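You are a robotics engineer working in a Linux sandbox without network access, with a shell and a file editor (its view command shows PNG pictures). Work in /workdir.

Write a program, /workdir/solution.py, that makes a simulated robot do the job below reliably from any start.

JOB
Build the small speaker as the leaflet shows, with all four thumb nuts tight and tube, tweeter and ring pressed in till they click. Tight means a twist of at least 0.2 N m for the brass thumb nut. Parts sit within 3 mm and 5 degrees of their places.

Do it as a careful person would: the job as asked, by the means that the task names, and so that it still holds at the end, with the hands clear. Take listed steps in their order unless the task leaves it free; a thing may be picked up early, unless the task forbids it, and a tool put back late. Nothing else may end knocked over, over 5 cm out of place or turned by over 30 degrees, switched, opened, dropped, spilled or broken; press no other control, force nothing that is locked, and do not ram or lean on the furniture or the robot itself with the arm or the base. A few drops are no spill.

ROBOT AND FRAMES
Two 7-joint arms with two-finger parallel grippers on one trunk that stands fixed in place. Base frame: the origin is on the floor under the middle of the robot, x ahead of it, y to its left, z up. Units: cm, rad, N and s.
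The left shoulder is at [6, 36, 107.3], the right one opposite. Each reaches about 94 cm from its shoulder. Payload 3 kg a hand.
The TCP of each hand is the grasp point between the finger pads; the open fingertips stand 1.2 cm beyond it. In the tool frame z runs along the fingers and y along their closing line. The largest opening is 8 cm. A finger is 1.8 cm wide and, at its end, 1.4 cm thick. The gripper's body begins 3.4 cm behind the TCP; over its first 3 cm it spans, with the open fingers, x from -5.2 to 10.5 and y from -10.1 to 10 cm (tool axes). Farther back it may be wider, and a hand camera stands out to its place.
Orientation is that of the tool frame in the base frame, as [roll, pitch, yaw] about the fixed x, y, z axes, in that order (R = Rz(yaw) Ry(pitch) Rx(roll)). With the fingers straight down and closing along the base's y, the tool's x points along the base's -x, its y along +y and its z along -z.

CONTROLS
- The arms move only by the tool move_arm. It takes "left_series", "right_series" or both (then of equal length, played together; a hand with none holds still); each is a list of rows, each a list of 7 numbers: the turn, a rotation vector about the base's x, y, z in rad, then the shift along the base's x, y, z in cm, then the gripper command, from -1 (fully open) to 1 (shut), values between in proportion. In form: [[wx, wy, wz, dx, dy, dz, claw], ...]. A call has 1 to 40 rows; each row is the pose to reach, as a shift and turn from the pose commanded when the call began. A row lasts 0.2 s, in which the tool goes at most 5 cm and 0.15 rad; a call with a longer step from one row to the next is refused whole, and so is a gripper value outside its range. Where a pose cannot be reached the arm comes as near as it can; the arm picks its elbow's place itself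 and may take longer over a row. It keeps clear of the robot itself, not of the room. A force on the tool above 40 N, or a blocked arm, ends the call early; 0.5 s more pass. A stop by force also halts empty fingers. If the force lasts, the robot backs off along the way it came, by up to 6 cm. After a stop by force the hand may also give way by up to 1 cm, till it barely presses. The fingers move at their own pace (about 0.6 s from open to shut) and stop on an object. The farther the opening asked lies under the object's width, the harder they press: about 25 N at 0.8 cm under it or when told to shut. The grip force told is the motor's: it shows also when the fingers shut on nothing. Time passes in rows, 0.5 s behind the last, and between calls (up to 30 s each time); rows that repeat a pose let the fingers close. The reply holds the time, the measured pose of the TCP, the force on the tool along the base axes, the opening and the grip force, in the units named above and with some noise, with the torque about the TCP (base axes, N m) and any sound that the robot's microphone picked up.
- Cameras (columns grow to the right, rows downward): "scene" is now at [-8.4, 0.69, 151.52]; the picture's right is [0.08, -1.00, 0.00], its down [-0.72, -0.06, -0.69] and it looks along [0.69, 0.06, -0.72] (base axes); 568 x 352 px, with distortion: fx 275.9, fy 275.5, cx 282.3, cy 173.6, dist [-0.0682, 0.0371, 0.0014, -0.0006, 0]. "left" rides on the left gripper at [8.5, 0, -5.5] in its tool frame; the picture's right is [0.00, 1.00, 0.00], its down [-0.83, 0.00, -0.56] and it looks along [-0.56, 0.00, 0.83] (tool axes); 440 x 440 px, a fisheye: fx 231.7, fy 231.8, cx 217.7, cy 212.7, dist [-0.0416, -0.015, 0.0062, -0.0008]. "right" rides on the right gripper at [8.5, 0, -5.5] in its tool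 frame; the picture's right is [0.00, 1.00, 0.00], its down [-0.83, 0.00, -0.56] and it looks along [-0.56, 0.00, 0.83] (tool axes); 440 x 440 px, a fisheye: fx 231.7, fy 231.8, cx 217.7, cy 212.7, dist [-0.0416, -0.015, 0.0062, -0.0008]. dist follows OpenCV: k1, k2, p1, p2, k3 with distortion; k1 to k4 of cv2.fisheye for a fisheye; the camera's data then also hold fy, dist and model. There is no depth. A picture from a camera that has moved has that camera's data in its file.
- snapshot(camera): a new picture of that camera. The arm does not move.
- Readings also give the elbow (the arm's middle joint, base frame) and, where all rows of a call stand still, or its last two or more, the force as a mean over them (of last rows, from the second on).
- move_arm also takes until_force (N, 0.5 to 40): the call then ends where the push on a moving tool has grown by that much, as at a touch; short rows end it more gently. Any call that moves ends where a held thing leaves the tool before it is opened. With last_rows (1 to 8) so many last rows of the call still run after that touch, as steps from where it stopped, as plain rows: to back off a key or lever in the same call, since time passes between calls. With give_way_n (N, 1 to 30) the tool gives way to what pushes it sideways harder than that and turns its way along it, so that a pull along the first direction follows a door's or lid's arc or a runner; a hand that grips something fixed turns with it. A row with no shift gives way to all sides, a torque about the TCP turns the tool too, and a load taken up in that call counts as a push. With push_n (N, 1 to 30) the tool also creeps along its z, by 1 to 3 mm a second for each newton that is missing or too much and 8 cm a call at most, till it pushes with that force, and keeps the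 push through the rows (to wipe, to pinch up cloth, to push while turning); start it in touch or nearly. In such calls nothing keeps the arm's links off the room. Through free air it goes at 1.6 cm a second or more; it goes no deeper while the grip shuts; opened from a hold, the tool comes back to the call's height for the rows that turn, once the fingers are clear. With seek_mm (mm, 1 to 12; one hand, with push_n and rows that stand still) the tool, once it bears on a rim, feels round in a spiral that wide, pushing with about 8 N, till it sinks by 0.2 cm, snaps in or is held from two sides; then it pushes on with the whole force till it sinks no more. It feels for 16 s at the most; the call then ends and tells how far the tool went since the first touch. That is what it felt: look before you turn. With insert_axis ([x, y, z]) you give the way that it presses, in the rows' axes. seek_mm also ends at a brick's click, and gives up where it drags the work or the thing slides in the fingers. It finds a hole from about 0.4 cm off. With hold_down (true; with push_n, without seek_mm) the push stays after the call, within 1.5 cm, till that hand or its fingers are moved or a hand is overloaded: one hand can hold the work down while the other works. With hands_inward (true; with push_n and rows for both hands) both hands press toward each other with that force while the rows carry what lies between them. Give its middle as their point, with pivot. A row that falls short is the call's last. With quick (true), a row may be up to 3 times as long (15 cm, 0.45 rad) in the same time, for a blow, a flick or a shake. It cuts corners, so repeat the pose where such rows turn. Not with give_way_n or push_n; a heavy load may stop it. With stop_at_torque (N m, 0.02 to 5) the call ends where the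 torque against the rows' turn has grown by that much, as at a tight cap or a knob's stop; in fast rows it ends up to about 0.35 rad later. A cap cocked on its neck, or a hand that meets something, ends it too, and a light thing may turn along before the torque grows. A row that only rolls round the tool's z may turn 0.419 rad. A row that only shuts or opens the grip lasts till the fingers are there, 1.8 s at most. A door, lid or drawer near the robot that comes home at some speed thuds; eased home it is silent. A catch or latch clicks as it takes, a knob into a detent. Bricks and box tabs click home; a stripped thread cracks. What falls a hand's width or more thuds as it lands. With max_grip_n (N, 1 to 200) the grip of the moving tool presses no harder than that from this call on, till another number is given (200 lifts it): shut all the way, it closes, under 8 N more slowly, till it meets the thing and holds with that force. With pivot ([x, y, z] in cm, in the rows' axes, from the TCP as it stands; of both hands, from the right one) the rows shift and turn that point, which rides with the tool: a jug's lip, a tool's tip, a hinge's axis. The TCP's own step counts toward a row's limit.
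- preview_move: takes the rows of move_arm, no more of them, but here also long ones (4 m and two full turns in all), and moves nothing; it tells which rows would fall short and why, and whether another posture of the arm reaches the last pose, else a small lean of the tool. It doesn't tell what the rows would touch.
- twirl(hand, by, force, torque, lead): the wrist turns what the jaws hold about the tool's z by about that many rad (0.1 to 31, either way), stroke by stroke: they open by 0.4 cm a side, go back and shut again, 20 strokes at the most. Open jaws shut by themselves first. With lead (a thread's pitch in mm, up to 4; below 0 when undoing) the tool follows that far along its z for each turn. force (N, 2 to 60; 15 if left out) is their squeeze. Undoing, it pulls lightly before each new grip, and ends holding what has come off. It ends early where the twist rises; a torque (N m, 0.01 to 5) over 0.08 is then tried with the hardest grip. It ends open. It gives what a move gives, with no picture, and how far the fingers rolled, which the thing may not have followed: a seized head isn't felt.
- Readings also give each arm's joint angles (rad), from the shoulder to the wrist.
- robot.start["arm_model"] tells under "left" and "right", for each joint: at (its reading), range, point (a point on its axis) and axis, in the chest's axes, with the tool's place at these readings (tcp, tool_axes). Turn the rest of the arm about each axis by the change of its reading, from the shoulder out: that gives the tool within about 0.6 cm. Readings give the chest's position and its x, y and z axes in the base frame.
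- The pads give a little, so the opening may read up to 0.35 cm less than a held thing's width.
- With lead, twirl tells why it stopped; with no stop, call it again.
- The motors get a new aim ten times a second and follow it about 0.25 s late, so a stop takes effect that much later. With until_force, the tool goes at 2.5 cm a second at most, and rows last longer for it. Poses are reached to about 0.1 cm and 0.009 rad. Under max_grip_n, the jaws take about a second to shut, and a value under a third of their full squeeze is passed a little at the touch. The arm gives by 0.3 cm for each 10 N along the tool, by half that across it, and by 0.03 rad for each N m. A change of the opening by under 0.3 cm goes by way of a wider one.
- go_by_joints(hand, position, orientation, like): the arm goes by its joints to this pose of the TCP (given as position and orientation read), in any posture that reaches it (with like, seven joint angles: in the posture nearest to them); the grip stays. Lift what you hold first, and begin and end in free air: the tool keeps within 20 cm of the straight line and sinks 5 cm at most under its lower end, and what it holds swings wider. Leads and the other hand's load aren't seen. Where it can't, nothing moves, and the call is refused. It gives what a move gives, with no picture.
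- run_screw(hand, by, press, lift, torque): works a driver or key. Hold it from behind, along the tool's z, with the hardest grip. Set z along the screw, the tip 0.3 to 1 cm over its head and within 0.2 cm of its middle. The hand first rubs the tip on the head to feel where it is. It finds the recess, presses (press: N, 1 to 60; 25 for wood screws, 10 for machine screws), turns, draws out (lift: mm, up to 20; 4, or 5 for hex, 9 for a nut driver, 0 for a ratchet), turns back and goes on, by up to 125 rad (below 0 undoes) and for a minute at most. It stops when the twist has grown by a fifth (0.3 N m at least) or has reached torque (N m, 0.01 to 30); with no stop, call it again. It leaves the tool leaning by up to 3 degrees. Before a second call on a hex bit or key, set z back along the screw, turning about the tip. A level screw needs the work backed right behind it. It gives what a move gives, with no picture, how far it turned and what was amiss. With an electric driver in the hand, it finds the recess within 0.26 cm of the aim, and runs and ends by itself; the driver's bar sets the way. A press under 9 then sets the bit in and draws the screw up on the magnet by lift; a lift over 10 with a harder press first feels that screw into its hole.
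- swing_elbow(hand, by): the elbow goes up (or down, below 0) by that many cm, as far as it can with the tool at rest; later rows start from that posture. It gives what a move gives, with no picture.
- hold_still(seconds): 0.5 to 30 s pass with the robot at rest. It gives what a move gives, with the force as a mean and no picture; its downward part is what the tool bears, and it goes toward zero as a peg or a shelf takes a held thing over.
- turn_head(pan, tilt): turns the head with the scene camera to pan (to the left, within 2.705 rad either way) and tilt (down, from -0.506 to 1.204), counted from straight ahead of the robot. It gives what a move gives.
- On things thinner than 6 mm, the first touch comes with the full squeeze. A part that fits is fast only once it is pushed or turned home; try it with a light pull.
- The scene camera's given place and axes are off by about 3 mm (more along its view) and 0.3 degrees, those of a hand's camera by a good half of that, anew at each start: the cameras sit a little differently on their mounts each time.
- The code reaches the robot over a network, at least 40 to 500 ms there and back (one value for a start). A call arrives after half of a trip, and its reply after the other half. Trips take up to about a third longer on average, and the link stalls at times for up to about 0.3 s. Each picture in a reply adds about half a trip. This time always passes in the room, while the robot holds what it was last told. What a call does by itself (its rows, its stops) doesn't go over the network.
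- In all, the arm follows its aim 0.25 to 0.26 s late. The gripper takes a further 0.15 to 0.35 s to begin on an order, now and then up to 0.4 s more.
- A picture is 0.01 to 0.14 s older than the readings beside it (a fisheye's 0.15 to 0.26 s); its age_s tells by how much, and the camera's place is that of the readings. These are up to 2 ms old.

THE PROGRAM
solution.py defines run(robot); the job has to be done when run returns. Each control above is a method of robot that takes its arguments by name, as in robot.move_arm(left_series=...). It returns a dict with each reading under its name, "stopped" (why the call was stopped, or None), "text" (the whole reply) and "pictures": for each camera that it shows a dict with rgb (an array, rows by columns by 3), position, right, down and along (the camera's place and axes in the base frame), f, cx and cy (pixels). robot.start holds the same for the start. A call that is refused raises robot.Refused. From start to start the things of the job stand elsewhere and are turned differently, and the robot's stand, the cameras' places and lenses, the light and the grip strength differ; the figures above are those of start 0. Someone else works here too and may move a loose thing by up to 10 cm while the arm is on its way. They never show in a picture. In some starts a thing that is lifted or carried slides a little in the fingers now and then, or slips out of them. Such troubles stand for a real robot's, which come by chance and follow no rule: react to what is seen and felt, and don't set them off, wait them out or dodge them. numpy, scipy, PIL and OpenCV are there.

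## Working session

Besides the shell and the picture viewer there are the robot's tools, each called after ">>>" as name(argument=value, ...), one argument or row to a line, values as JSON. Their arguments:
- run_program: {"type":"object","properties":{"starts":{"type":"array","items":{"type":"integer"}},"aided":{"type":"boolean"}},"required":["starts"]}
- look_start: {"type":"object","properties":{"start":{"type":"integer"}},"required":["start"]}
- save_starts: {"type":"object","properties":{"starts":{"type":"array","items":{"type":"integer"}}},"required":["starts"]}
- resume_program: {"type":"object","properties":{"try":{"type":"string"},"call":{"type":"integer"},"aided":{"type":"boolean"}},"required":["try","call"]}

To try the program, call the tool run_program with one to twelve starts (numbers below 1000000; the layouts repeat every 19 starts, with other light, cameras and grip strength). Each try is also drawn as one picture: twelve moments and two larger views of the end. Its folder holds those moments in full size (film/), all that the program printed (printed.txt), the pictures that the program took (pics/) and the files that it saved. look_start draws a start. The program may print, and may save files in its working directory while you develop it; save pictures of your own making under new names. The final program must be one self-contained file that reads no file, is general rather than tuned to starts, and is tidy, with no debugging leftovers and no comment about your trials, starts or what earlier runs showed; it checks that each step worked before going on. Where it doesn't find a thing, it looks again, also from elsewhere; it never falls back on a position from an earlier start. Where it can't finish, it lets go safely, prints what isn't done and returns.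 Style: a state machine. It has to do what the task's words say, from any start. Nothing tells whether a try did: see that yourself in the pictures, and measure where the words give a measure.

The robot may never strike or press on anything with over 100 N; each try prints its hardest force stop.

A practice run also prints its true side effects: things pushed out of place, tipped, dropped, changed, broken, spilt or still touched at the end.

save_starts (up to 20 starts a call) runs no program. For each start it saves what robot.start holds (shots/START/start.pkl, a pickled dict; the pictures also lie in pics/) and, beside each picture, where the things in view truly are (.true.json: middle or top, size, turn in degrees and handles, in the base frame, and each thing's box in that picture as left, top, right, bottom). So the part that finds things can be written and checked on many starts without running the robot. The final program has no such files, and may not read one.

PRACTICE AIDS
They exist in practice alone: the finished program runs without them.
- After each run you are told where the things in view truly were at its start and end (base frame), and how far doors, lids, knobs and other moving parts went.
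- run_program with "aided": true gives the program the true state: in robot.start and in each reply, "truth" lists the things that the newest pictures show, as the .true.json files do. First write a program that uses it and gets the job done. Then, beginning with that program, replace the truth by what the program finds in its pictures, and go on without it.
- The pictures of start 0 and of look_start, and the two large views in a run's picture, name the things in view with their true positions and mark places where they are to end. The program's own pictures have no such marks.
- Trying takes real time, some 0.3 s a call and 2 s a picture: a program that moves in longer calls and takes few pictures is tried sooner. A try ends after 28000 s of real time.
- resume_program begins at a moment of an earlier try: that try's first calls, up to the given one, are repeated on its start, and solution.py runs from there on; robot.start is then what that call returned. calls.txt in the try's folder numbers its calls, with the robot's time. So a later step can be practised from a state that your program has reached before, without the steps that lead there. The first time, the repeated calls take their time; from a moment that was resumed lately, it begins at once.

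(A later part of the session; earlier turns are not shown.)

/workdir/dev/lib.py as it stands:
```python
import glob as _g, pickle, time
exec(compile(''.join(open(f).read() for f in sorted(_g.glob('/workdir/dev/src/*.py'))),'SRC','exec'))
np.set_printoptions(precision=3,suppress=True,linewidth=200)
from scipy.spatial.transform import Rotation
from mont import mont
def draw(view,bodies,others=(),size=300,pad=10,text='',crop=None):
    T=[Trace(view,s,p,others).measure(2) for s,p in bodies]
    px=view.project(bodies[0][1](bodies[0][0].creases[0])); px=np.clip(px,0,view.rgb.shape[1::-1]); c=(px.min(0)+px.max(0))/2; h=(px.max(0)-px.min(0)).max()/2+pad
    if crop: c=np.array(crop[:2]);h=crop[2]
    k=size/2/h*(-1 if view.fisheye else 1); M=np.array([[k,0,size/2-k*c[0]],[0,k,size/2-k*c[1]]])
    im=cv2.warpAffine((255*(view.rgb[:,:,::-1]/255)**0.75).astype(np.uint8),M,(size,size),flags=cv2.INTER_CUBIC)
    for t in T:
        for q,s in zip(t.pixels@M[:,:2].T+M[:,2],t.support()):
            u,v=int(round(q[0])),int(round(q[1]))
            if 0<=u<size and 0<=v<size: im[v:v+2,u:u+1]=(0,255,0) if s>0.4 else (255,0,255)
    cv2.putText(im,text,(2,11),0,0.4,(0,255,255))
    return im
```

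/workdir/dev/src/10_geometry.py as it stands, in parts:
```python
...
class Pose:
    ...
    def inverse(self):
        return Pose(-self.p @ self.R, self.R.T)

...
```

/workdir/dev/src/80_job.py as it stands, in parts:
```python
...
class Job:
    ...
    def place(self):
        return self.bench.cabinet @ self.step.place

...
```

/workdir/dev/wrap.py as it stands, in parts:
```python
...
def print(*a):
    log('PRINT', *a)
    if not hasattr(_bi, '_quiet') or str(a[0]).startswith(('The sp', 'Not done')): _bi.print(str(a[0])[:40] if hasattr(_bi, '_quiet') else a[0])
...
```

>>> run_program(
  starts=[500,501,502,503,504,505,506,507,508,509,510,511],
)

```text
start 500: the program ran to its end; ended at 1282 s after 605 calls; force stops 0; side effects: none; picture: runs/042_start500/film.png
truly, at the start (base frame, cm): open speaker cabinet middle [81.5, -2.7, 79.3], turned -90.0 degrees; crossover board middle [60.9, 30.8, 74.7], turned -74.0 degrees; speaker baffle middle [64.0, -2.7, 74.9], turned -90.0 degrees; damping pad middle [65.5, 18.3, 75.0], turned 104.0 degrees; fibre gasket middle [82.5, 29.8, 74.6], turned -90.0 degrees; small woofer middle [83.0, 18.8, 76.0], turned -87.0 degrees; damping pad middle [60.4, -36.5, 75.0], turned -100.0 degrees; fibre gasket middle [82.5, -35.2, 74.6], turned -90.0 degrees; small woofer middle [83.0, -24.2, 76.0], turned -93.0 degrees; brass thumb nut middle [55.7, 22.4, 74.1], turned 97.0 degrees; brass thumb nut middle [60.5, 40.6, 73.7], turned -162.0 degrees; brass thumb nut middle [73.3, -23.4, 74.5], turned 89.0 degrees; brass thumb nut middle [60.2, -43.6, 73.7], turned 125.0 degrees; dome tweeter middle [86.8, -44.0, 74.8], turned -153.0 degrees; waveguide ring middle [69.4, -37.8, 74.4], turned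 152.0 degrees; bass tube middle [81.9, 39.4, 75.2], turned -99.0 degrees
truly, at the end (base frame, cm): open speaker cabinet middle [76.4, -6.0, 79.3], turned -92.0 degrees; crossover board middle [76.4, -5.9, 76.3], turned -92.0 degrees; speaker baffle middle [76.3, -6.0, 82.2], turned -92.0 degrees; fibre gasket middle [76.6, 2.5, 82.8], turned -92.0 degrees; small woofer middle [76.6, 2.5, 81.8], turned -92.0 degrees; fibre gasket middle [76.0, -14.5, 82.8], turned -92.0 degrees; small woofer middle [76.0, -14.4, 81.8], turned -92.0 degrees; brass thumb nut middle [80.8, 2.4, 84.6], turned 176.0 degrees; brass thumb nut middle [72.6, 2.7, 84.6], turned -159.0 degrees; brass thumb nut middle [80.2, -14.6, 84.6], turned 176.0 degrees; brass thumb nut middle [72.0, -14.3, 84.6], turned 28.0 degrees; dome tweeter middle [78.7, -6.1, 83.0], turned -34.0 degrees; waveguide ring middle [78.7, -6.1, 84.3], turned 150.0 degrees; bass tube middle [73.4, -5.9, 81.4], turned -111.0 degrees
baffle: the baffle slipped out of the fingers
tweeter: the tweeter slipped out of the fingers
ring: the ring slipped out of the fingers
The speaker is built.

start 501: the program ran to its end; ended at 1130 s after 516 calls; force stops 0; side effects: none; picture: runs/042_start501/film.png
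truly, at the start (base frame, cm): open speaker cabinet middle [71.5, -2.7, 79.3], turned -90.0 degrees; crossover board middle [61.0, 39.2, 74.3], turned -130.0 degrees; speaker baffle middle [54.0, -2.7, 74.9], turned -90.0 degrees; damping pad middle [49.9, 17.0, 75.0], turned 70.0 degrees; fibre gasket middle [72.5, 29.8, 74.6], turned -90.0 degrees; small woofer middle [70.6, 21.2, 76.0], turned 108.0 degrees; damping pad middle [51.3, -23.7, 75.0], turned -5.0 degrees; fibre gasket middle [72.5, -35.2, 74.6], turned -90.0 degrees; small woofer middle [69.2, -23.9, 76.0], turned -56.0 degrees; brass thumb nut middle [54.4, 28.3, 74.5], turned 120.0 degrees; brass thumb nut middle [68.4, 38.5, 73.7], turned 31.0 degrees; brass thumb nut middle [45.1, -29.4, 73.7], turned -11.0 degrees; brass thumb nut middle [56.3, -38.5, 74.5], turned -108.0 degrees; dome tweeter middle [71.6, -44.2, 74.8], turned 19.0 degrees; waveguide ring middle [51.5, -44.8, 73.6], turned -132.0 degrees; bass tube middle [74.4, 39.4, 75.2], turned 176.0 degrees
truly, at the end (base frame, cm): open speaker cabinet middle [66.3, 1.1, 79.3], turned -91.0 degrees; crossover board middle [66.4, 1.1, 76.3], turned -91.0 degrees; speaker baffle middle [66.3, 1.2, 82.2], turned -91.0 degrees; fibre gasket middle [66.5, 9.7, 82.8], turned -91.0 degrees; small woofer middle [66.5, 9.7, 81.8], turned 89.0 degrees; fibre gasket middle [66.1, -7.3, 82.8], turned -91.0 degrees; small woofer middle [66.2, -7.3, 81.8], turned -91.0 degrees; brass thumb nut middle [70.6, 9.5, 84.6], turned 156.0 degrees; brass thumb nut middle [62.4, 9.7, 84.6], turned 18.0 degrees; brass thumb nut middle [70.2, -7.5, 84.6], turned 161.0 degrees; brass thumb nut middle [62.0, -7.3, 84.6], turned -16.0 degrees; dome tweeter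 middle [68.7, 1.1, 83.0], turned 33.0 degrees; waveguide ring middle [68.7, 1.1, 84.3], turned -38.0 degrees; bass tube middle [63.4, 1.3, 81.4], turned 167.0 degrees
right pad: the pad is not where it was
The speaker is built.

start 502: the program ran to its end; ended at 1024 s after 479 calls; force stops 0; side effects: none; picture: runs/042_start502/film.png
truly, at the start (base frame, cm): open speaker cabinet middle [77.7, -2.3, 79.3], turned -90.0 degrees; crossover board middle [66.0, 36.4, 74.6], turned -93.0 degrees; speaker baffle middle [60.2, -2.5, 74.9], turned -90.0 degrees; damping pad middle [73.9, 38.9, 74.7], turned 16.0 degrees; fibre gasket middle [78.4, 30.2, 74.6], turned -90.0 degrees; small woofer middle [79.0, 19.2, 76.0], turned -87.0 degrees; damping pad middle [55.6, -22.1, 75.0], turned -88.0 degrees; fibre gasket middle [78.9, -34.8, 74.6], turned -90.0 degrees; small woofer middle [65.6, -24.7, 76.0], turned 96.0 degrees; brass thumb nut middle [65.2, 21.9, 74.5], turned -127.0 degrees; brass thumb nut middle [53.8, 26.8, 74.5], turned 9.0 degrees; brass thumb nut middle [49.1, -46.5, 73.7], turned 43.0 degrees; brass thumb nut middle [82.9, -43.5, 73.7], turned -6.0 degrees; dome tweeter middle [68.5, -44.4, 74.8], turned 160.0 degrees; waveguide ring middle [64.9, -32.7, 74.4], turned 132.0 degrees; bass tube middle [54.4, 33.5, 76.0], turned -126.0 degrees
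truly, at the end (base frame, cm): open speaker cabinet middle [72.6, 0.8, 79.3], turned -92.0 degrees; crossover board middle [72.7, 0.8, 76.3], turned -92.0 degrees; speaker baffle middle [72.6, 0.9, 82.2], turned -92.0 degrees; fibre gasket middle [73.0, 9.4, 82.8], turned -92.0 degrees; small woofer middle [73.0, 9.4, 81.8], turned -92.0 degrees; fibre gasket middle [72.3, -7.6, 82.8], turned -92.0 degrees; small woofer middle [72.4, -7.6, 81.8], turned 88.0 degrees; brass thumb nut middle [77.1, 9.1, 84.6], turned -47.0 degrees; brass thumb nut middle [68.9, 9.5, 84.6], turned 111.0 degrees; brass thumb nut middle [68.2, -7.5, 84.6], turned -107.0 degrees; brass thumb nut middle [76.4, -7.9, 84.6], turned 84.0 degrees; dome tweeter middle [75.0, 0.8, 83.0], turned 170.0 degrees; waveguide ring middle [75.0, 0.8, 84.3], turned 117.0 degrees; bass tube middle [69.7, 1.0, 81.4], turned -133.0 degrees
The speaker is built.

start 503: the program ran to its end; ended at 1049 s after 469 calls; force stops 0; side effects: none; picture: runs/042_start503/film.png
truly, at the start (base frame, cm): open speaker cabinet middle [71.5, -7.7, 79.3], turned -90.0 degrees; crossover board middle [57.9, 22.9, 74.7], turned 95.0 degrees; speaker baffle middle [54.0, -7.7, 74.9], turned -90.0 degrees; damping pad middle [48.5, 11.6, 75.0], turned 159.0 degrees; fibre gasket middle [72.5, 24.8, 74.6], turned -90.0 degrees; small woofer middle [82.3, 22.8, 76.0], turned 179.0 degrees; damping pad middle [61.8, -27.6, 75.0], turned 19.0 degrees; fibre gasket middle [72.5, -40.2, 74.6], turned -90.0 degrees; small woofer middle [76.7, -31.0, 76.0], turned -109.0 degrees; brass thumb nut middle [63.7, 34.6, 73.7], turned 30.0 degrees; brass thumb nut middle [52.8, 34.7, 73.7], turned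 131.0 degrees; brass thumb nut middle [59.2, -39.4, 74.5], turned 80.0 degrees; brass thumb nut middle [48.0, -31.4, 74.5], turned 149.0 degrees; dome tweeter middle [63.4, -49.6, 74.8], turned 15.0 degrees; waveguide ring middle [47.8, -42.0, 74.4], turned -84.0 degrees; bass tube middle [60.8, 12.6, 76.0], turned 147.0 degrees
truly, at the end (base frame, cm): open speaker cabinet middle [67.2, -6.4, 79.3], turned -91.0 degrees; crossover board middle [67.2, -6.4, 76.3], turned 89.0 degrees; speaker baffle middle [67.2, -6.3, 82.2], turned -91.0 degrees; fibre gasket middle [67.4, 2.2, 82.8], turned -91.0 degrees; small woofer middle [67.3, 2.1, 81.8], turned -91.0 degrees; fibre gasket middle [67.0, -14.9, 82.8], turned -91.0 degrees; small woofer middle [67.1, -14.9, 81.8], turned 89.0 degrees; brass thumb nut middle [63.3, 2.2, 84.6], turned -8.0 degrees; brass thumb nut middle [71.4, 2.0, 84.6], turned -144.0 degrees; brass thumb nut middle [62.9, -14.8, 84.6], turned -96.0 degrees; brass thumb nut middle [71.1, -14.9, 84.6], turned -34.0 degrees; dome tweeter middle [69.6, -6.3, 83.0], turned 33.0 degrees; waveguide ring middle [69.6, -6.3, 84.3], turned -73.0 degrees; bass tube middle [64.3, -6.2, 81.4], turned -157.0 degrees
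right woofer: the woofer slipped out of the fingers
The speaker is built.

start 504: the program ran to its end; ended at 1328 s after 550 calls; force stops 0; side effects: none; picture: runs/042_start504/film.png
truly, at the start (base frame, cm): open speaker cabinet middle [76.5, -2.7, 79.3], turned -90.0 degrees; crossover board middle [65.7, 29.5, 74.7], turned -4.0 degrees; speaker baffle middle [59.0, -2.7, 74.9], turned -90.0 degrees; damping pad middle [69.0, 37.9, 74.7], turned 43.0 degrees; fibre gasket middle [77.5, 29.8, 74.6], turned -90.0 degrees; small woofer middle [78.0, 18.8, 76.0], turned -87.0 degrees; damping pad middle [64.1, -29.2, 75.0], turned -62.0 degrees; fibre gasket middle [77.5, -35.2, 74.6], turned -90.0 degrees; small woofer middle [78.0, -24.2, 76.0], turned -93.0 degrees; brass thumb nut middle [56.5, 39.5, 73.7], turned -135.0 degrees; brass thumb nut middle [55.5, 26.2, 74.5], turned 19.0 degrees; brass thumb nut middle [50.6, -33.1, 74.0], turned 150.0 degrees; brass thumb nut middle [66.5, -46.0, 73.7], turned -151.0 degrees; dome tweeter middle [66.0, -40.1, 75.6], turned -88.0 degrees; waveguide ring middle [56.5, -45.3, 73.6], turned 174.0 degrees; bass tube middle [67.1, 22.3, 76.0], turned 17.0 degrees
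truly, at the end (base frame, cm): open speaker cabinet middle [71.5, 1.0, 79.3], turned -92.0 degrees; crossover board middle [71.5, 1.0, 76.3], turned 88.0 degrees; speaker baffle middle [71.6, 1.1, 82.2], turned -93.0 degrees; fibre gasket middle [71.8, 9.6, 82.8], turned -93.0 degrees; small woofer middle [71.9, 9.6, 81.8], turned -93.0 degrees; fibre gasket middle [71.2, -7.4, 82.8], turned -93.0 degrees; small woofer middle [71.2, -7.4, 81.8], turned -93.0 degrees; brass thumb nut middle [76.0, 9.4, 84.6], turned -165.0 degrees; brass thumb nut middle [67.8, 9.7, 84.6], turned 45.0 degrees; brass thumb nut middle [75.2, -7.6, 84.6], turned -26.0 degrees; brass thumb nut middle [67.1, -7.3, 84.6], turned 85.0 degrees; dome tweeter middle [74.0, 1.0, 83.0], turned -94.0 degrees; waveguide ring middle [74.0, 1.0, 84.3], turned -113.0 degrees; bass tube middle [68.7, 1.2, 81.4], turned 83.0 degrees
left front nut: the nut slipped out of the fingers
left front nut: the nut did not catch its thread
left front nut: the nut slipped out of the fingers
The speaker is built.

start 505: the program ran to its end; ended at 1126 s after 477 calls; force stops 0; side effects: none; picture: runs/042_start505/film.png
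truly, at the start (base frame, cm): open speaker cabinet middle [71.5, -7.7, 79.3], turned -90.0 degrees; crossover board middle [55.5, 30.5, 74.7], turned 145.0 degrees; speaker baffle middle [54.0, -7.7, 74.9], turned -90.0 degrees; damping pad middle [58.6, 17.1, 75.0], turned -170.0 degrees; fibre gasket middle [72.5, 24.8, 74.6], turned -90.0 degrees; small woofer middle [74.9, 15.6, 76.0], turned -118.0 degrees; damping pad middle [60.0, -29.2, 75.0], turned -86.0 degrees; fibre gasket middle [72.5, -40.2, 74.6], turned -90.0 degrees; small woofer middle [69.5, -30.3, 76.0], turned -5.0 degrees; brass thumb nut middle [66.3, 35.2, 73.7], turned -128.0 degrees; brass thumb nut middle [51.9, 21.1, 74.5], turned 73.0 degrees; brass thumb nut middle [45.4, -25.4, 73.9], turned 173.0 degrees; brass thumb nut middle [49.0, -36.8, 74.5], turned -10.0 degrees; dome tweeter middle [46.3, -49.1, 74.8], turned -5.0 degrees; waveguide ring middle [58.3, -44.0, 74.4], turned 140.0 degrees; bass tube middle [47.1, 27.9, 76.0], turned -94.0 degrees
truly, at the end (base frame, cm): open speaker cabinet middle [71.6, -7.7, 79.3], turned -90.0 degrees; crossover board middle [71.6, -7.8, 76.3], turned 90.0 degrees; speaker baffle middle [71.7, -7.8, 82.2], turned -90.0 degrees; fibre gasket middle [71.7, 0.7, 82.8], turned -90.0 degrees; small woofer middle [71.8, 0.7, 81.8], turned -90.0 degrees; fibre gasket middle [71.6, -16.3, 82.8], turned -90.0 degrees; small woofer middle [71.6, -16.3, 81.8], turned -90.0 degrees; brass thumb nut middle [67.6, 0.8, 84.6], turned -39.0 degrees; brass thumb nut middle [75.8, 0.7, 84.6], turned 120.0 degrees; brass thumb nut middle [75.7, -16.3, 84.6], turned -15.0 degrees; brass thumb nut middle [67.5, -16.2, 84.6], turned 133.0 degrees; dome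 tweeter middle [74.1, -7.8, 83.0], turned 3.0 degrees; waveguide ring middle [74.1, -7.8, 84.3], turned 150.0 degrees; bass tube middle [68.8, -7.8, 81.4], turned -75.0 degrees
The speaker is built.

start 506: the program ran to its end; ended at 1153 s after 524 calls; force stops 0; side effects: none; picture: runs/042_start506/film.png
truly, at the start (base frame, cm): open speaker cabinet middle [81.5, 2.3, 79.3], turned -90.0 degrees; crossover board middle [69.0, 37.5, 74.7], turned -70.0 degrees; speaker baffle middle [64.0, 2.3, 74.9], turned -90.0 degrees; damping pad middle [69.2, 22.6, 75.0], turned 67.0 degrees; fibre gasket middle [82.5, 34.8, 74.6], turned -90.0 degrees; small woofer middle [83.0, 23.8, 76.0], turned -87.0 degrees; damping pad middle [75.6, -16.4, 75.0], turned -89.0 degrees; fibre gasket middle [82.5, -30.2, 74.6], turned -90.0 degrees; small woofer middle [86.3, -20.7, 76.0], turned -2.0 degrees; brass thumb nut middle [60.3, 36.5, 74.5], turned -66.0 degrees; brass thumb nut middle [57.4, 44.3, 73.7], turned 50.0 degrees; brass thumb nut middle [62.3, -22.3, 74.5], turned 77.0 degrees; brass thumb nut middle [55.8, -26.5, 74.1], turned -55.0 degrees; dome tweeter middle [63.2, -39.0, 74.8], turned 132.0 degrees; waveguide ring middle [70.5, -40.8, 73.6], turned -86.0 degrees; bass tube middle [77.9, 44.8, 75.2], turned -164.0 degrees
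truly, at the end (base frame, cm): open speaker cabinet middle [75.8, -5.0, 79.3], turned -91.0 degrees; crossover board middle [75.8, -5.0, 76.3], turned -91.0 degrees; speaker baffle middle [75.7, -5.0, 82.2], turned -91.0 degrees; fibre gasket middle [75.9, 3.5, 82.8], turned -91.0 degrees; small woofer middle [76.0, 3.5, 81.8], turned -91.0 degrees; fibre gasket middle [75.6, -13.5, 82.8], turned -91.0 degrees; small woofer middle [75.6, -13.5, 81.8], turned -91.0 degrees; brass thumb nut middle [80.0, 3.5, 84.6], turned 22.0 degrees; brass thumb nut middle [71.8, 3.6, 84.6], turned 4.0 degrees; brass thumb nut middle [79.8, -13.5, 84.6], turned 176.0 degrees; brass thumb nut middle [71.6, -13.4, 84.6], turned 107.0 degrees; dome tweeter middle [78.1, -5.1, 83.0], turned 126.0 degrees; waveguide ring middle [78.1, -5.1, 84.3], turned -21.0 degrees; bass tube middle [72.8, -5.0, 81.4], turned -162.0 degrees
The speaker is built.

start 507: the program ran to its end; ended at 1177 s after 540 calls; force stops 0; side effects: none; picture: runs/042_start507/film.png
truly, at the start (base frame, cm): open speaker cabinet middle [76.5, 2.3, 79.3], turned -90.0 degrees; crossover board middle [60.3, 31.5, 74.7], turned -75.0 degrees; speaker baffle middle [59.0, 2.3, 74.9], turned -90.0 degrees; damping pad middle [62.8, 22.8, 75.0], turned 143.0 degrees; fibre gasket middle [77.5, 34.8, 74.6], turned -90.0 degrees; small woofer middle [81.1, 24.1, 76.0], turned 99.0 degrees; damping pad middle [53.9, -38.7, 74.7], turned 32.0 degrees; fibre gasket middle [77.5, -30.2, 74.6], turned -90.0 degrees; small woofer middle [78.0, -19.2, 76.0], turned -93.0 degrees; brass thumb nut middle [71.5, 28.0, 74.5], turned 2.0 degrees; brass thumb nut middle [62.1, 41.3, 74.0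], turned 8.0 degrees; brass thumb nut middle [83.8, -38.9, 73.7], turned 0.0 degrees; brass thumb nut middle [88.9, -26.7, 74.2], turned 97.0 degrees; dome tweeter middle [65.5, -37.9, 75.1], turned -68.0 degrees; waveguide ring middle [65.5, -24.2, 74.4], turned -35.0 degrees; bass tube middle [54.2, 43.9, 75.2], turned 162.0 degrees
truly, at the end (base frame, cm): open speaker cabinet middle [72.2, 3.2, 79.3], turned -90.0 degrees; crossover board middle [72.2, 3.1, 76.3], turned -90.0 degrees; speaker baffle middle [72.2, 3.3, 82.2], turned -90.0 degrees; fibre gasket middle [72.1, 11.7, 82.8], turned -90.0 degrees; small woofer middle [72.2, 11.7, 81.8], turned 90.0 degrees; fibre gasket middle [72.3, -5.2, 82.8], turned -90.0 degrees; small woofer middle [72.3, -5.2, 81.8], turned -90.0 degrees; brass thumb nut middle [76.2, 11.7, 84.6], turned 114.0 degrees; brass thumb nut middle [68.0, 11.6, 84.6], turned -18.0 degrees; brass thumb nut middle [68.1, -5.4, 84.6], turned -89.0 degrees; brass thumb nut middle [76.3, -5.3, 84.6], turned 115.0 degrees; dome tweeter middle [74.6, 3.3, 83.0], turned 157.0 degrees; waveguide ring middle [74.6, 3.3, 84.3], turned -49.0 degrees; bass tube middle [69.3, 3.2, 81.4], turned 145.0 degrees
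tweeter: the tweeter is not where it was
The speaker is built.

start 508: the program ran to its end; ended at 1056 s after 510 calls; force stops 0; side effects: none; picture: runs/042_start508/film.png
truly, at the start (base frame, cm): open speaker cabinet middle [71.5, 2.3, 79.3], turned -90.0 degrees; crossover board middle [72.2, 44.9, 73.9], turned -55.0 degrees; speaker baffle middle [54.0, 2.3, 74.9], turned -90.0 degrees; damping pad middle [62.3, 25.5, 75.0], turned -47.0 degrees; fibre gasket middle [72.5, 34.8, 74.6], turned -90.0 degrees; small woofer middle [73.0, 23.8, 76.0], turned -87.0 degrees; damping pad middle [58.1, -40.6, 74.2], turned 10.0 degrees; fibre gasket middle [72.5, -30.2, 74.6], turned -90.0 degrees; small woofer middle [75.0, -19.0, 76.0], turned -65.0 degrees; brass thumb nut middle [45.6, 25.9, 74.1], turned 141.0 degrees; brass thumb nut middle [61.2, 39.5, 74.5], turned -41.0 degrees; brass thumb nut middle [56.6, -16.1, 74.5], turned 110.0 degrees; brass thumb nut middle [51.5, -37.9, 73.7], turned 34.0 degrees; dome tweeter middle [73.7, -38.3, 74.8], turned 151.0 degrees; waveguide ring middle [63.2, -28.7, 74.4], turned 3.0 degrees; bass tube middle [54.4, 44.8, 74.6], turned -9.0 degrees
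truly, at the end (base frame, cm): open speaker cabinet middle [66.0, 6.0, 79.3], turned -89.0 degrees; crossover board middle [66.0, 5.9, 76.3], turned -89.0 degrees; speaker baffle middle [66.0, 6.0, 82.2], turned -89.0 degrees; fibre gasket middle [65.8, 14.5, 82.8], turned -89.0 degrees; small woofer middle [65.9, 14.5, 81.8], turned -89.0 degrees; fibre gasket middle [66.2, -2.5, 82.8], turned -89.0 degrees; small woofer middle [66.2, -2.5, 81.8], turned -89.0 degrees; brass thumb nut middle [69.9, 14.5, 84.6], turned 176.0 degrees; brass thumb nut middle [61.7, 14.4, 84.6], turned -3.0 degrees; brass thumb nut middle [70.2, -2.5, 84.6], turned -73.0 degrees; brass thumb nut middle [62.0, -2.6, 84.6], turned 121.0 degrees; dome tweeter middle [68.4, 6.1, 83.0], turned 158.0 degrees; waveguide ring middle [68.4, 6.1, 84.3], turned 9.0 degrees; bass tube middle [63.1, 6.0, 81.4], turned -160.0 degrees
The speaker is built.

start 509: the program ran to its end; ended at 1344 s after 587 calls; force stops 0; side effects: none; picture: runs/042_start509/film.png
truly, at the start (base frame, cm): open speaker cabinet middle [81.5, 7.3, 79.3], turned -90.0 degrees; crossover board middle [59.7, 46.0, 74.6], turned 15.0 degrees; speaker baffle middle [64.0, 7.3, 74.9], turned -90.0 degrees; damping pad middle [72.9, 49.0, 74.2], turned 178.0 degrees; fibre gasket middle [82.5, 39.8, 74.6], turned -90.0 degrees; small woofer middle [83.0, 28.8, 76.0], turned -87.0 degrees; damping pad middle [70.0, -14.2, 75.0], turned -86.0 degrees; fibre gasket middle [82.5, -25.2, 74.6], turned -90.0 degrees; small woofer middle [83.0, -14.2, 76.0], turned -93.0 degrees; brass thumb nut middle [73.4, 39.1, 74.5], turned -162.0 degrees; brass thumb nut middle [65.6, 31.1, 74.5],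 turned 83.0 degrees; brass thumb nut middle [55.7, -18.3, 74.1], turned -38.0 degrees; brass thumb nut middle [67.1, -20.6, 74.5], turned -121.0 degrees; dome tweeter middle [65.5, -35.5, 74.8], turned 48.0 degrees; waveguide ring middle [70.2, -26.8, 74.4], turned 155.0 degrees; bass tube middle [70.7, 30.1, 76.0], turned 63.0 degrees
truly, at the end (base frame, cm): open speaker cabinet middle [76.6, -6.7, 79.3], turned -88.0 degrees; crossover board middle [76.6, -6.7, 76.3], turned 92.0 degrees; speaker baffle middle [76.5, -6.6, 82.2], turned -88.0 degrees; fibre gasket middle [76.3, 1.9, 82.8], turned -88.0 degrees; small woofer middle [76.2, 1.9, 81.8], turned -88.0 degrees; fibre gasket middle [76.9, -15.1, 82.8], turned -88.0 degrees; small woofer middle [76.8, -15.1, 81.8], turned -88.0 degrees; brass thumb nut middle [72.2, 1.6, 84.6], turned -118.0 degrees; brass thumb nut middle [80.4, 1.9, 84.6], turned 110.0 degrees; brass thumb nut middle [81.0, -15.1, 84.6], turned -174.0 degrees; brass thumb nut middle [72.8, -15.4, 84.6], turned 74.0 degrees; dome tweeter middle [78.9, -6.5, 83.0], turned 49.0 degrees; waveguide ring middle [78.9, -6.5, 84.3], turned 126.0 degrees; bass tube middle [73.6, -6.7, 81.4], turned 77.0 degrees
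right front nut: the nut slipped out of the fingers
right rear nut: the nut slipped out of the fingers
The speaker is built.

start 510: the program ran to its end; ended at 1036 s after 513 calls; force stops 0; side effects: none; picture: runs/042_start510/film.png
truly, at the start (base frame, cm): open speaker cabinet middle [76.2, 5.5, 79.3], turned -91.0 degrees; crossover board middle [66.3, 41.5, 74.7], turned 156.0 degrees; speaker baffle middle [58.7, 5.7, 74.9], turned -91.0 degrees; damping pad middle [64.9, 27.1, 75.0], turned -95.0 degrees; fibre gasket middle [77.5, 38.0, 74.6], turned -91.0 degrees; small woofer middle [77.9, 27.0, 76.0], turned -88.0 degrees; damping pad middle [64.5, -15.9, 75.0], turned -87.0 degrees; fibre gasket middle [76.9, -27.0, 74.6], turned -91.0 degrees; small woofer middle [77.5, -16.0, 76.0], turned -94.0 degrees; brass thumb nut middle [87.0, 24.2, 74.5], turned 115.0 degrees; brass thumb nut middle [55.2, 33.9, 74.5], turned 39.0 degrees; brass thumb nut middle [59.4, -29.9, 74.5], turned 77.0 degrees; brass thumb nut middle [54.5, -26.2, 74.5], turned 146.0 degrees; dome tweeter middle [64.7, -24.8, 75.6], turned -179.0 degrees; waveguide ring middle [52.5, -33.1, 74.2], turned -111.0 degrees; bass tube middle [58.6, 41.6, 76.0], turned 135.0 degrees
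truly, at the end (base frame, cm): open speaker cabinet middle [71.1, 4.9, 79.3], turned -91.0 degrees; speaker baffle middle [71.0, 5.0, 82.2], turned -91.0 degrees; fibre gasket middle [71.1, 13.5, 82.8], turned -91.0 degrees; small woofer middle [71.1, 13.5, 81.8], turned -91.0 degrees; fibre gasket middle [70.9, -3.5, 82.8], turned -91.0 degrees; small woofer middle [71.0, -3.5, 81.8], turned -91.0 degrees; brass thumb nut middle [75.2, 13.4, 84.6], turned -154.0 degrees; brass thumb nut middle [67.0, 13.4, 84.6], turned 94.0 degrees; brass thumb nut middle [66.9, -3.6, 84.6], turned -101.0 degrees; brass thumb nut middle [75.1, -3.6, 84.6], turned -50.0 degrees; dome tweeter middle [73.4, 5.0, 83.0], turned 170.0 degrees; waveguide ring middle [73.4, 5.0, 84.3], turned -40.0 degrees; bass tube middle [68.1, 5.0, 81.4], turned 131.0 degrees
right pad: the pad is not where it was
The speaker is built.

start 511: the program ran to its end; ended at 1114 s after 533 calls; force stops 0; side effects: none; picture: runs/042_start511/film.png
truly, at the start (base frame, cm): open speaker cabinet middle [76.5, -12.7, 79.3], turned -90.0 degrees; crossover board middle [81.6, 28.6, 74.4], turned 144.0 degrees; speaker baffle middle [59.0, -12.7, 74.9], turned -90.0 degrees; damping pad middle [61.6, 30.2, 74.2], turned 8.0 degrees; fibre gasket middle [77.5, 19.8, 74.6], turned -90.0 degrees; small woofer middle [78.0, 8.8, 76.0], turned -87.0 degrees; damping pad middle [66.7, -37.7, 75.0], turned -116.0 degrees; fibre gasket middle [77.5, -45.2, 74.6], turned -90.0 degrees; small woofer middle [81.2, -38.0, 76.0], turned 92.0 degrees; brass thumb nut middle [57.3, 17.7, 74.5], turned 102.0 degrees; brass thumb nut middle [52.8, 10.5, 74.5], turned -37.0 degrees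; brass thumb nut middle [61.2, -55.0, 73.7], turned -4.0 degrees; brass thumb nut middle [70.8, -53.9, 73.7], turned 55.0 degrees; dome tweeter middle [55.0, -32.5, 75.6], turned -168.0 degrees; waveguide ring middle [57.6, -44.3, 74.4], turned 35.0 degrees; bass tube middle [73.5, 29.9, 75.2], turned -107.0 degrees
truly, at the end (base frame, cm): open speaker cabinet middle [71.4, -12.2, 79.3], turned -91.0 degrees; speaker baffle middle [71.3, -12.3, 82.2], turned -91.0 degrees; fibre gasket middle [71.4, -3.8, 82.8], turned -91.0 degrees; small woofer middle [71.5, -3.8, 81.8], turned -91.0 degrees; fibre gasket middle [71.2, -20.8, 82.8], turned -91.0 degrees; small woofer middle [71.2, -20.7, 81.8], turned 89.0 degrees; brass thumb nut middle [67.4, -3.6, 84.6], turned 158.0 degrees; brass thumb nut middle [75.6, -3.7, 84.6], turned 108.0 degrees; brass thumb nut middle [67.2, -20.6, 84.6], turned -143.0 degrees; brass thumb nut middle [75.4, -20.7, 84.6], turned -38.0 degrees; dome tweeter middle [73.7, -12.3, 83.0], turned -174.0 degrees; waveguide ring middle [73.7, -12.3, 84.3], turned 51.0 degrees; bass tube middle [68.4, -12.2, 81.4], turned -100.0 degrees
The speaker is built.
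```

```bash
cd /workdir; cat dev/pads.py dev/ends.py; cd dev; OMP_NUM_THREADS=1 timeout 550 python pads.py 042
```

```text
"""offline: measure the pads and the board in the last pictures of the open cabinet (unaided runs)"""
from lib import *
import glob,json,sys
ims=[]
for d in sorted(glob.glob('/workdir/runs/%s_*'%sys.argv[1])):
    cams={s:Camera() for s in('left','right','scene')}
    def V(f,gap=8.0):
        j=json.load(open(f)); j['rgb']=cv2.imread(f[:-4]+'png')[:,:,::-1]; s=f[:-5].split('_')[-1]
        return View(j,cams[s],None if s=='scene' else gap)
    fs=sorted(f for f in glob.glob(d+'/pics/*.json') if '/000_' not in f)
    b=Bench(); b.find_from_afar(V(fs[0])); zs=[]
    for s in('right','left'):
        vs=[V(f) for f in [f for f in fs if s in f][:5]]; bp=b.loose('baffle')[0].pose
        seen=best_pose(BAFFLE,[bp.R,bp.R@turn(UP*math.pi)],bp.p,vs[1:4],radius=2,heights=(-1.6,-.8,0,.8),belief=LEVEL)
        c=fit(CABINET,b.cabinet.shifted(seen.pose.p-bp.p),vs,belief=ON_GROUND,reaches=(8,4))
        c,p=calibrate(cams[s],vs,[(CABINET,c),(BAFFLE,seen.pose)]); balance(cams[s],vs,p); zs.append(c.p[2])
    z=np.mean(zs); last={}
    for f in fs[19:60]:
        if 'scene' in f: continue
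        v=V(f)
        n,lab,st,cen=cv2.connectedComponentsWithStats((v.odds[BLUE]>30).astype(np.uint8))
        if n<2: continue
        k=1+st[1:,4].argmax()
        if st[k,4]<1200: continue
        r=v.rays(cen[k]); q=v.pose.p+r*(z+3.6-v.pose.p[2])/r[2]
        if abs(q[1])>26 or abs(q[0]-c.p[0]+3)>6: continue
        cab,sg=max(((best_pose(CABINET,[turn(UP*a) for a in(-.08,0,.08)],np.array([q[0],q[1]-sg*8.5,z]),[v],radius=1.8,heights=(0,),keep=1,belief=ON_GROUND,grain=.5),sg) for sg in(1,-1)),key=lambda o:o[0].edges)
        if cab.edges<.4: continue
        place=cab.pose@Pose([0,sg*8.5,FLOOR]); O=[(CABINET,cab.pose)]
        s=sight(PAD,place,[v],O,ON_GROUND)
        if s.edges<.4 or s.colour<.8: continue
        off=place.inverse()@s.pose
        last[sg]=('%.2f cm/%.1f deg'%(norm(off.p),abs(math.degrees(wrap(off.yaw,math.pi)))),draw(v,[(PAD,place)],O,210,35,d[-3:]+' '+f.split('/')[-1][:-5]))
    print(d[-3:],{k:v[0] for k,v in last.items()},flush=True); ims+=[v[1] for v in last.values()]
mont(ims,'/tmp/m.png',6)
import numpy as np, math
# true end positions as reported: cabinet, baffle, woofers, nuts, tweeter, ring, tube, gaskets, board
D={300:"76.6,-5.2 76.5,-5.1 76.3,3.3 76.9,-13.7 72.2,3.1 80.4,3.4 81.0,-13.6 72.8,-13.8 78.9,-5.0 78.9,-5.0 73.6,-5.2 76.3,3.3 76.8,-13.6",
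301:"71.2,4.5 71.1,4.6 71.4,13.1 70.9,-3.9 75.6,12.9 67.4,13.2 66.9,-3.8 75.1,-4.1 73.5,4.6 73.5,4.6 68.2,4.7 71.4,13.1 70.9,-3.9",
302:"71.4,-12.1 71.4,-12.1 71.7,-3.7 71.3,-20.6 75.7,-3.7 67.5,-3.5 67.2,-20.5 75.4,-20.7 73.8,-12.2 73.8,-12.2 68.5,-12.0 71.7,-3.7 71.2,-20.6",
303:"70.9,-6.6 70.8,-6.7 70.7,1.8 71.0,-15.1 74.9,2.0 66.7,1.8 75.2,-15.0 67.0,-15.2 73.2,-6.7 73.2,-6.7 67.9,-6.8 70.7,1.9 71.0,-15.2 70.9,-6.7",
304:"71.7,1.8 71.6,1.9 71.4,10.4 71.8,-6.6 75.6,10.4 67.4,10.2 67.8,-6.8 76.0,-6.6 74.0,1.9 74.0,1.9 68.7,1.8 71.4,10.4 71.8,-6.6 71.7,1.8",
305:"76.9,-13.7 76.9,-13.8 76.3,-5.3 77.5,-22.2 80.4,-4.9 72.2,-5.5 73.4,-22.4 81.6,-21.9 79.3,-13.6 79.3,-13.6 74.0,-14.0 76.3,-5.3",
306:"77.8,-8.3 77.9,-8.3 77.0,0.1 78.8,-16.8 72.9,-0.2 81.0,0.6 82.8,-16.3 74.7,-17.2 80.3,-8.1 80.3,-8.1 75.0,-8.6 76.9,0.1 78.7,-16.8",
307:"76.0,-4.9 75.9,-5.0 76.0,3.5 75.8,-13.5 80.2,3.6 72.0,3.7 80.0,-13.4 71.8,-13.3 78.3,-5.0 78.3,-5.0 73.0,-4.9 76.0,3.5 75.8,-13.5 76.0,-4.9",
308:"71.5,4.1 71.6,4.2 72.0,12.7 71.1,-4.3 76.1,12.4 67.9,12.8 75.1,-4.6 66.9,-4.2 74.0,4.0 74.0,4.0 68.7,4.3 72.1,12.7 71.1,-4.3",
309:"75.5,-3.9 75.4,-4.0 75.5,4.5 75.3,-12.5 71.5,4.6 79.7,4.5 71.3,-12.4 79.5,-12.5 77.8,-4.1 77.8,-4.1 72.5,-4.0 75.5,4.6 75.3,-12.5 75.5,-4.0",
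310:"76.4,-5.8 76.3,-5.9 76.9,2.6 75.8,-14.3 81.1,2.4 72.9,3.0 80.0,-14.5 71.8,-14.0 78.7,-6.0 78.7,-6.0 73.4,-5.7 76.9,2.7 75.8,-14.3 76.5,-5.7",
311:"66.4,1.1 66.3,1.2 66.7,9.6 66.0,-7.3 70.8,9.4 62.6,9.8 70.1,-7.6 61.9,-7.2 68.7,1.1 68.7,1.1 63.4,1.3 66.8,9.7 65.9,-7.3 66.4,1.1"}
P=np.array([0,8.5j,-8.5j,4.1+8.5j,-4.1+8.5j,4.1-8.5j,-4.1-8.5j,2.37,-2.9])
for s,t in D.items():
    z=np.array([complex(*map(float,w.split(','))) for w in t.split()]); z=z[1:]-z[0]
    q=P[abs(z[:,None]-P).argmin(1)]; a=np.angle((z[3:7]*q[3:7].conj()).sum())
    print(s,'cabinet yaw %.1f'%(math.degrees(a)-90),'worst offset %.2f cm (values rounded to 0.1)'%abs(z-q*np.exp(1j*a)).max())
500 {1: '0.11 cm/1.2 deg', -1: '0.12 cm/0.6 deg'}
501 {1: '0.06 cm/0.3 deg', -1: '0.08 cm/0.6 deg'}
502 {1: '0.08 cm/0.8 deg', -1: '0.08 cm/0.7 deg'}
503 {1: '0.14 cm/0.7 deg', -1: '0.09 cm/0.9 deg'}
504 {1: '0.13 cm/0.0 deg', -1: '0.13 cm/0.1 deg'}
505 {1: '0.15 cm/0.5 deg', -1: '0.06 cm/0.3 deg'}
506 {1: '0.14 cm/0.2 deg', -1: '0.12 cm/0.6 deg'}
507 {1: '0.10 cm/0.2 deg', -1: '0.23 cm/1.6 deg'}
508 {1: '0.14 cm/0.0 deg', -1: '0.03 cm/0.3 deg'}
509 {1: '0.09 cm/1.2 deg', -1: '0.11 cm/1.0 deg'}
510 {1: '0.10 cm/0.1 deg', -1: '0.06 cm/1.0 deg'}
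511 {1: '0.49 cm/0.1 deg', -1: '0.08 cm/0.8 deg'}
```

View /tmp/m.png

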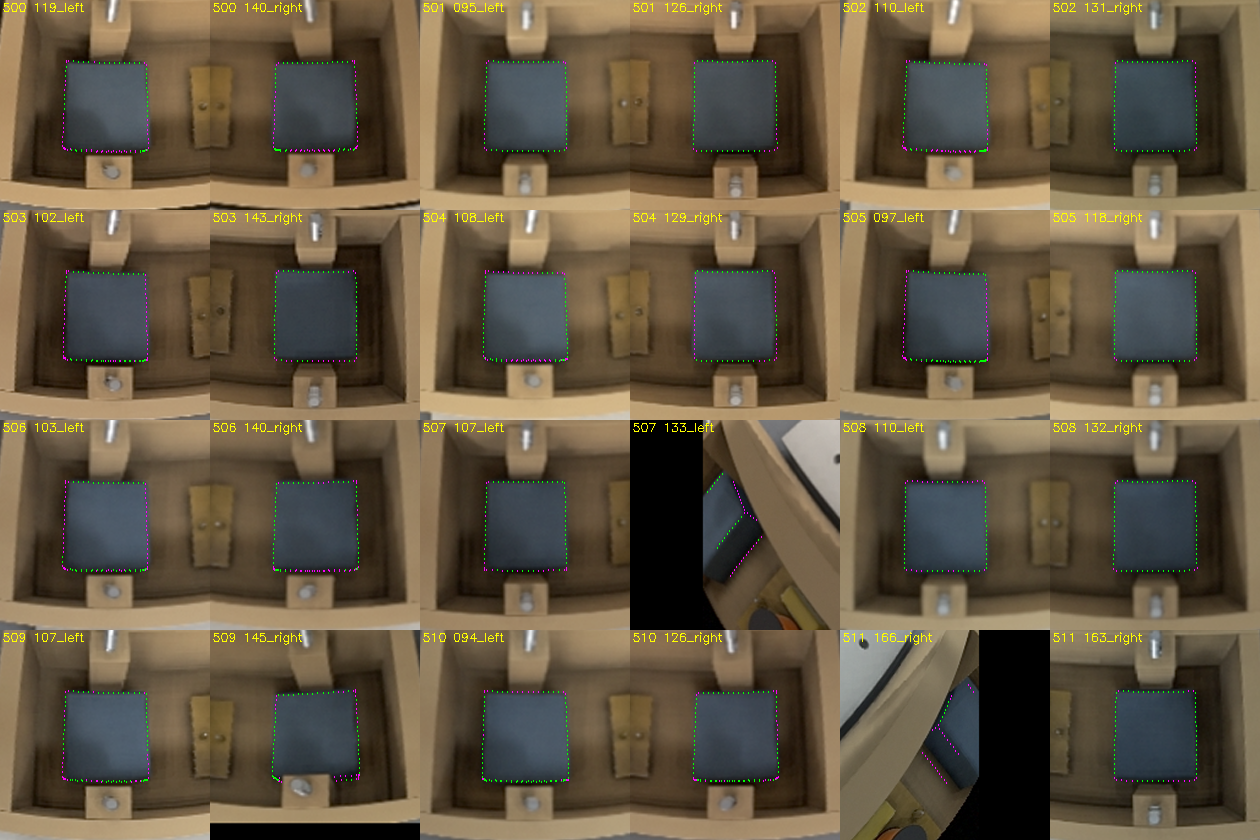

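View /workdir/runs/042_start509/film.png

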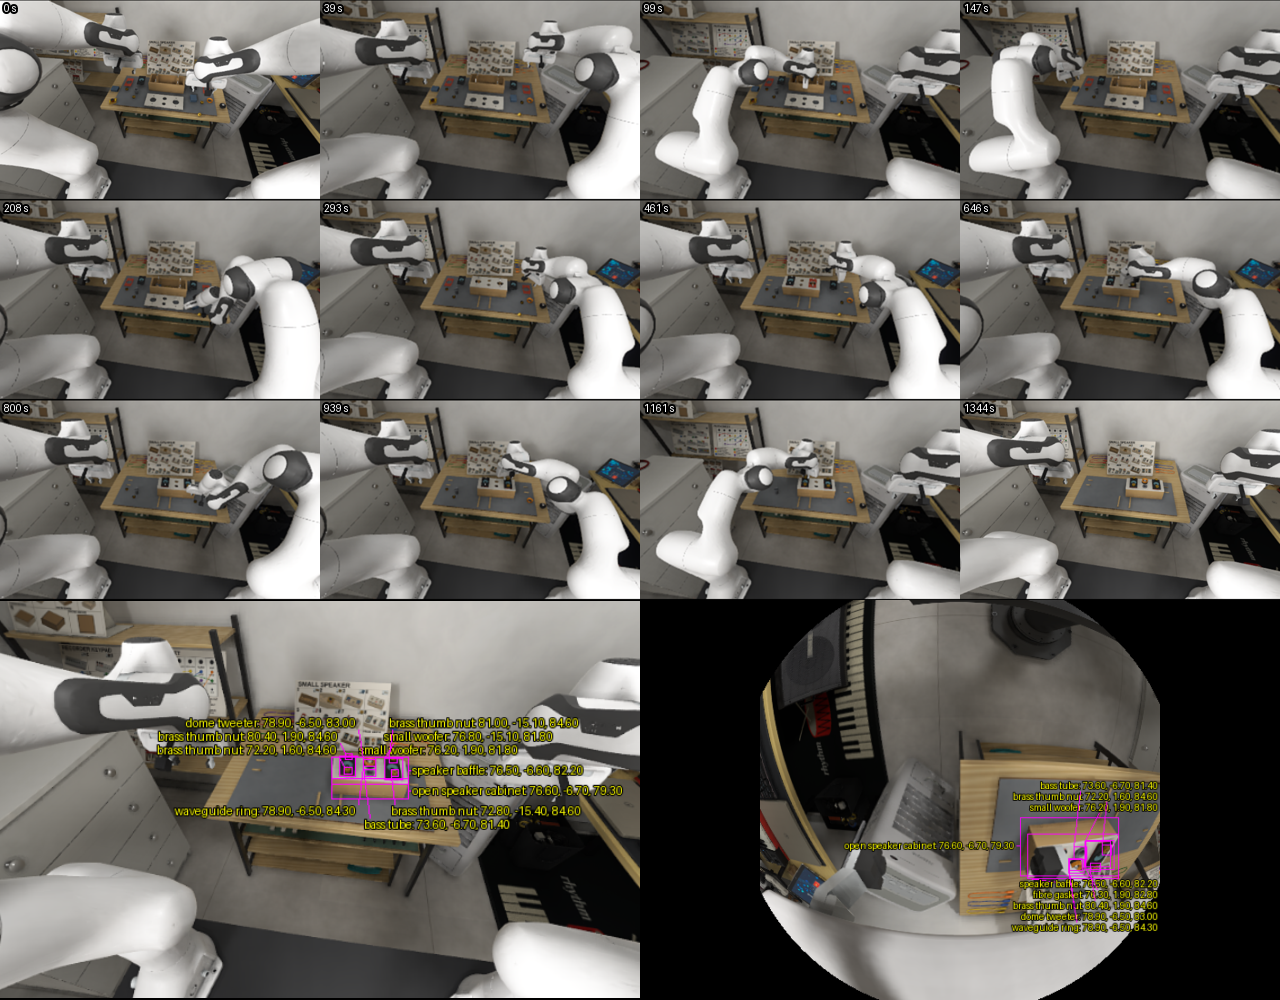

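```bash
cd /workdir; cat dev/pads.py; ls; ls runs 2>/dev/null | tail -5; md5sum solution.py
```

```text
"""offline: measure the pads and the board in the last pictures of the open cabinet (unaided runs)"""
from lib import *
import glob,json,sys
ims=[]
for d in sorted(glob.glob('/workdir/runs/%s_*'%sys.argv[1])):
    cams={s:Camera() for s in('left','right','scene')}
    def V(f,gap=8.0):
        j=json.load(open(f)); j['rgb']=cv2.imread(f[:-4]+'png')[:,:,::-1]; s=f[:-5].split('_')[-1]
        return View(j,cams[s],None if s=='scene' else gap)
    fs=sorted(f for f in glob.glob(d+'/pics/*.json') if '/000_' not in f)
    b=Bench(); b.find_from_afar(V(fs[0])); zs=[]
    for s in('right','left'):
        vs=[V(f) for f in [f for f in fs if s in f][:5]]; bp=b.loose('baffle')[0].pose
        seen=best_pose(BAFFLE,[bp.R,bp.R@turn(UP*math.pi)],bp.p,vs[1:4],radius=2,heights=(-1.6,-.8,0,.8),belief=LEVEL)
        c=fit(CABINET,b.cabinet.shifted(seen.pose.p-bp.p),vs,belief=ON_GROUND,reaches=(8,4))
        c,p=calibrate(cams[s],vs,[(CABINET,c),(BAFFLE,seen.pose)]); balance(cams[s],vs,p); zs.append(c.p[2])
    z=np.mean(zs); last={}
    for f in fs[19:60]:
        if 'scene' in f: continue
        v=V(f)
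        n,lab,st,cen=cv2.connectedComponentsWithStats((v.odds[BLUE]>30).astype(np.uint8))
        if n<2: continue
        k=1+st[1:,4].argmax()
        if st[k,4]<1200: continue
        r=v.rays(cen[k]); q=v.pose.p+r*(z+3.6-v.pose.p[2])/r[2]
        if abs(q[1])>26 or abs(q[0]-c.p[0]+3)>6: continue
        cab,sg=max(((best_pose(CABINET,[turn(UP*a) for a in(-.08,0,.08)],np.array([q[0],q[1]-sg*8.5,z]),[v],radius=1.8,heights=(0,),keep=1,belief=ON_GROUND,grain=.5),sg) for sg in(1,-1)),key=lambda o:o[0].edges)
        if cab.edges<.4: continue
        place=cab.pose@Pose([0,sg*8.5,FLOOR]); O=[(CABINET,cab.pose)]
        s=sight(PAD,place,[v],O,ON_GROUND)
        if s.edges<.4 or s.colour<.8: continue
        off=place.inverse()@s.pose
        last[sg]=('%.2f cm/%.1f deg'%(norm(off.p),abs(math.degrees(wrap(off.yaw,math.pi)))),draw(v,[(PAD,place)],O,210,35,d[-3:]+' '+f.split('/')[-1][:-5]))
    print(d[-3:],{k:v[0] for k,v in last.items()},flush=True); ims+=[v[1] for v in last.values()]
mont(ims,'/tmp/m.png',6)
dev
pics
runs
shots
solution.py
start0
042_start507
042_start508
042_start509
042_start510
042_start511
4aaa6b5283346f40a503834be1ab1fa3  solution.py
```

```bash
cd /workdir/dev; python - <<'E'
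s=open('pads.py').read()
s=s.replace("for d in sorted(glob.glob('/workdir/runs/%s_*'%sys.argv[1])):","for d in sorted(glob.glob('/workdir/runs/%s_*%s'%(sys.argv[1],sys.argv[2] if len(sys.argv)>2 else ''))):")
s=s.replace("        off=place.inverse()@s.pose\n","        off=place.inverse()@s.pose\n        if len(sys.argv)>2: print(f[-15:],sg,'shown %.2f edges %.2f cab %.2f'%(s.shown,s.edges,cab.edges),np.round(off.p,2),cen[k].round())\n")
open('pads.py','w').write(s)
E
OMP_NUM_THREADS=1 python pads.py 042 511; OMP_NUM_THREADS=1 python pads.py 042 507
```

```text
s/127_left.json 1 shown 1.00 edges 0.77 cab 0.59 [ 0.01  0.   -0.  ] [226.  68.]
/143_right.json 1 shown 1.00 edges 0.59 cab 0.48 [0.04 0.05 0.  ] [164. 260.]
/163_right.json -1 shown 1.00 edges 0.70 cab 0.59 [ 0.08  0.02 -0.  ] [218.  88.]
/166_right.json 1 shown 0.43 edges 0.54 cab 0.52 [0.07 0.48 0.  ] [ 19. 148.]
511 {1: '0.49 cm/0.1 deg', -1: '0.08 cm/0.8 deg'}
s/107_left.json 1 shown 1.00 edges 0.71 cab 0.56 [ 0.04 -0.09 -0.  ] [214.  90.]
/128_right.json -1 shown 1.00 edges 0.73 cab 0.61 [ 0.08  0.07 -0.  ] [219.  86.]
s/133_left.json -1 shown 0.62 edges 0.41 cab 0.46 [ 0.23 -0.01  0.  ] [421. 173.]
507 {1: '0.10 cm/0.2 deg', -1: '0.23 cm/1.6 deg'}
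```

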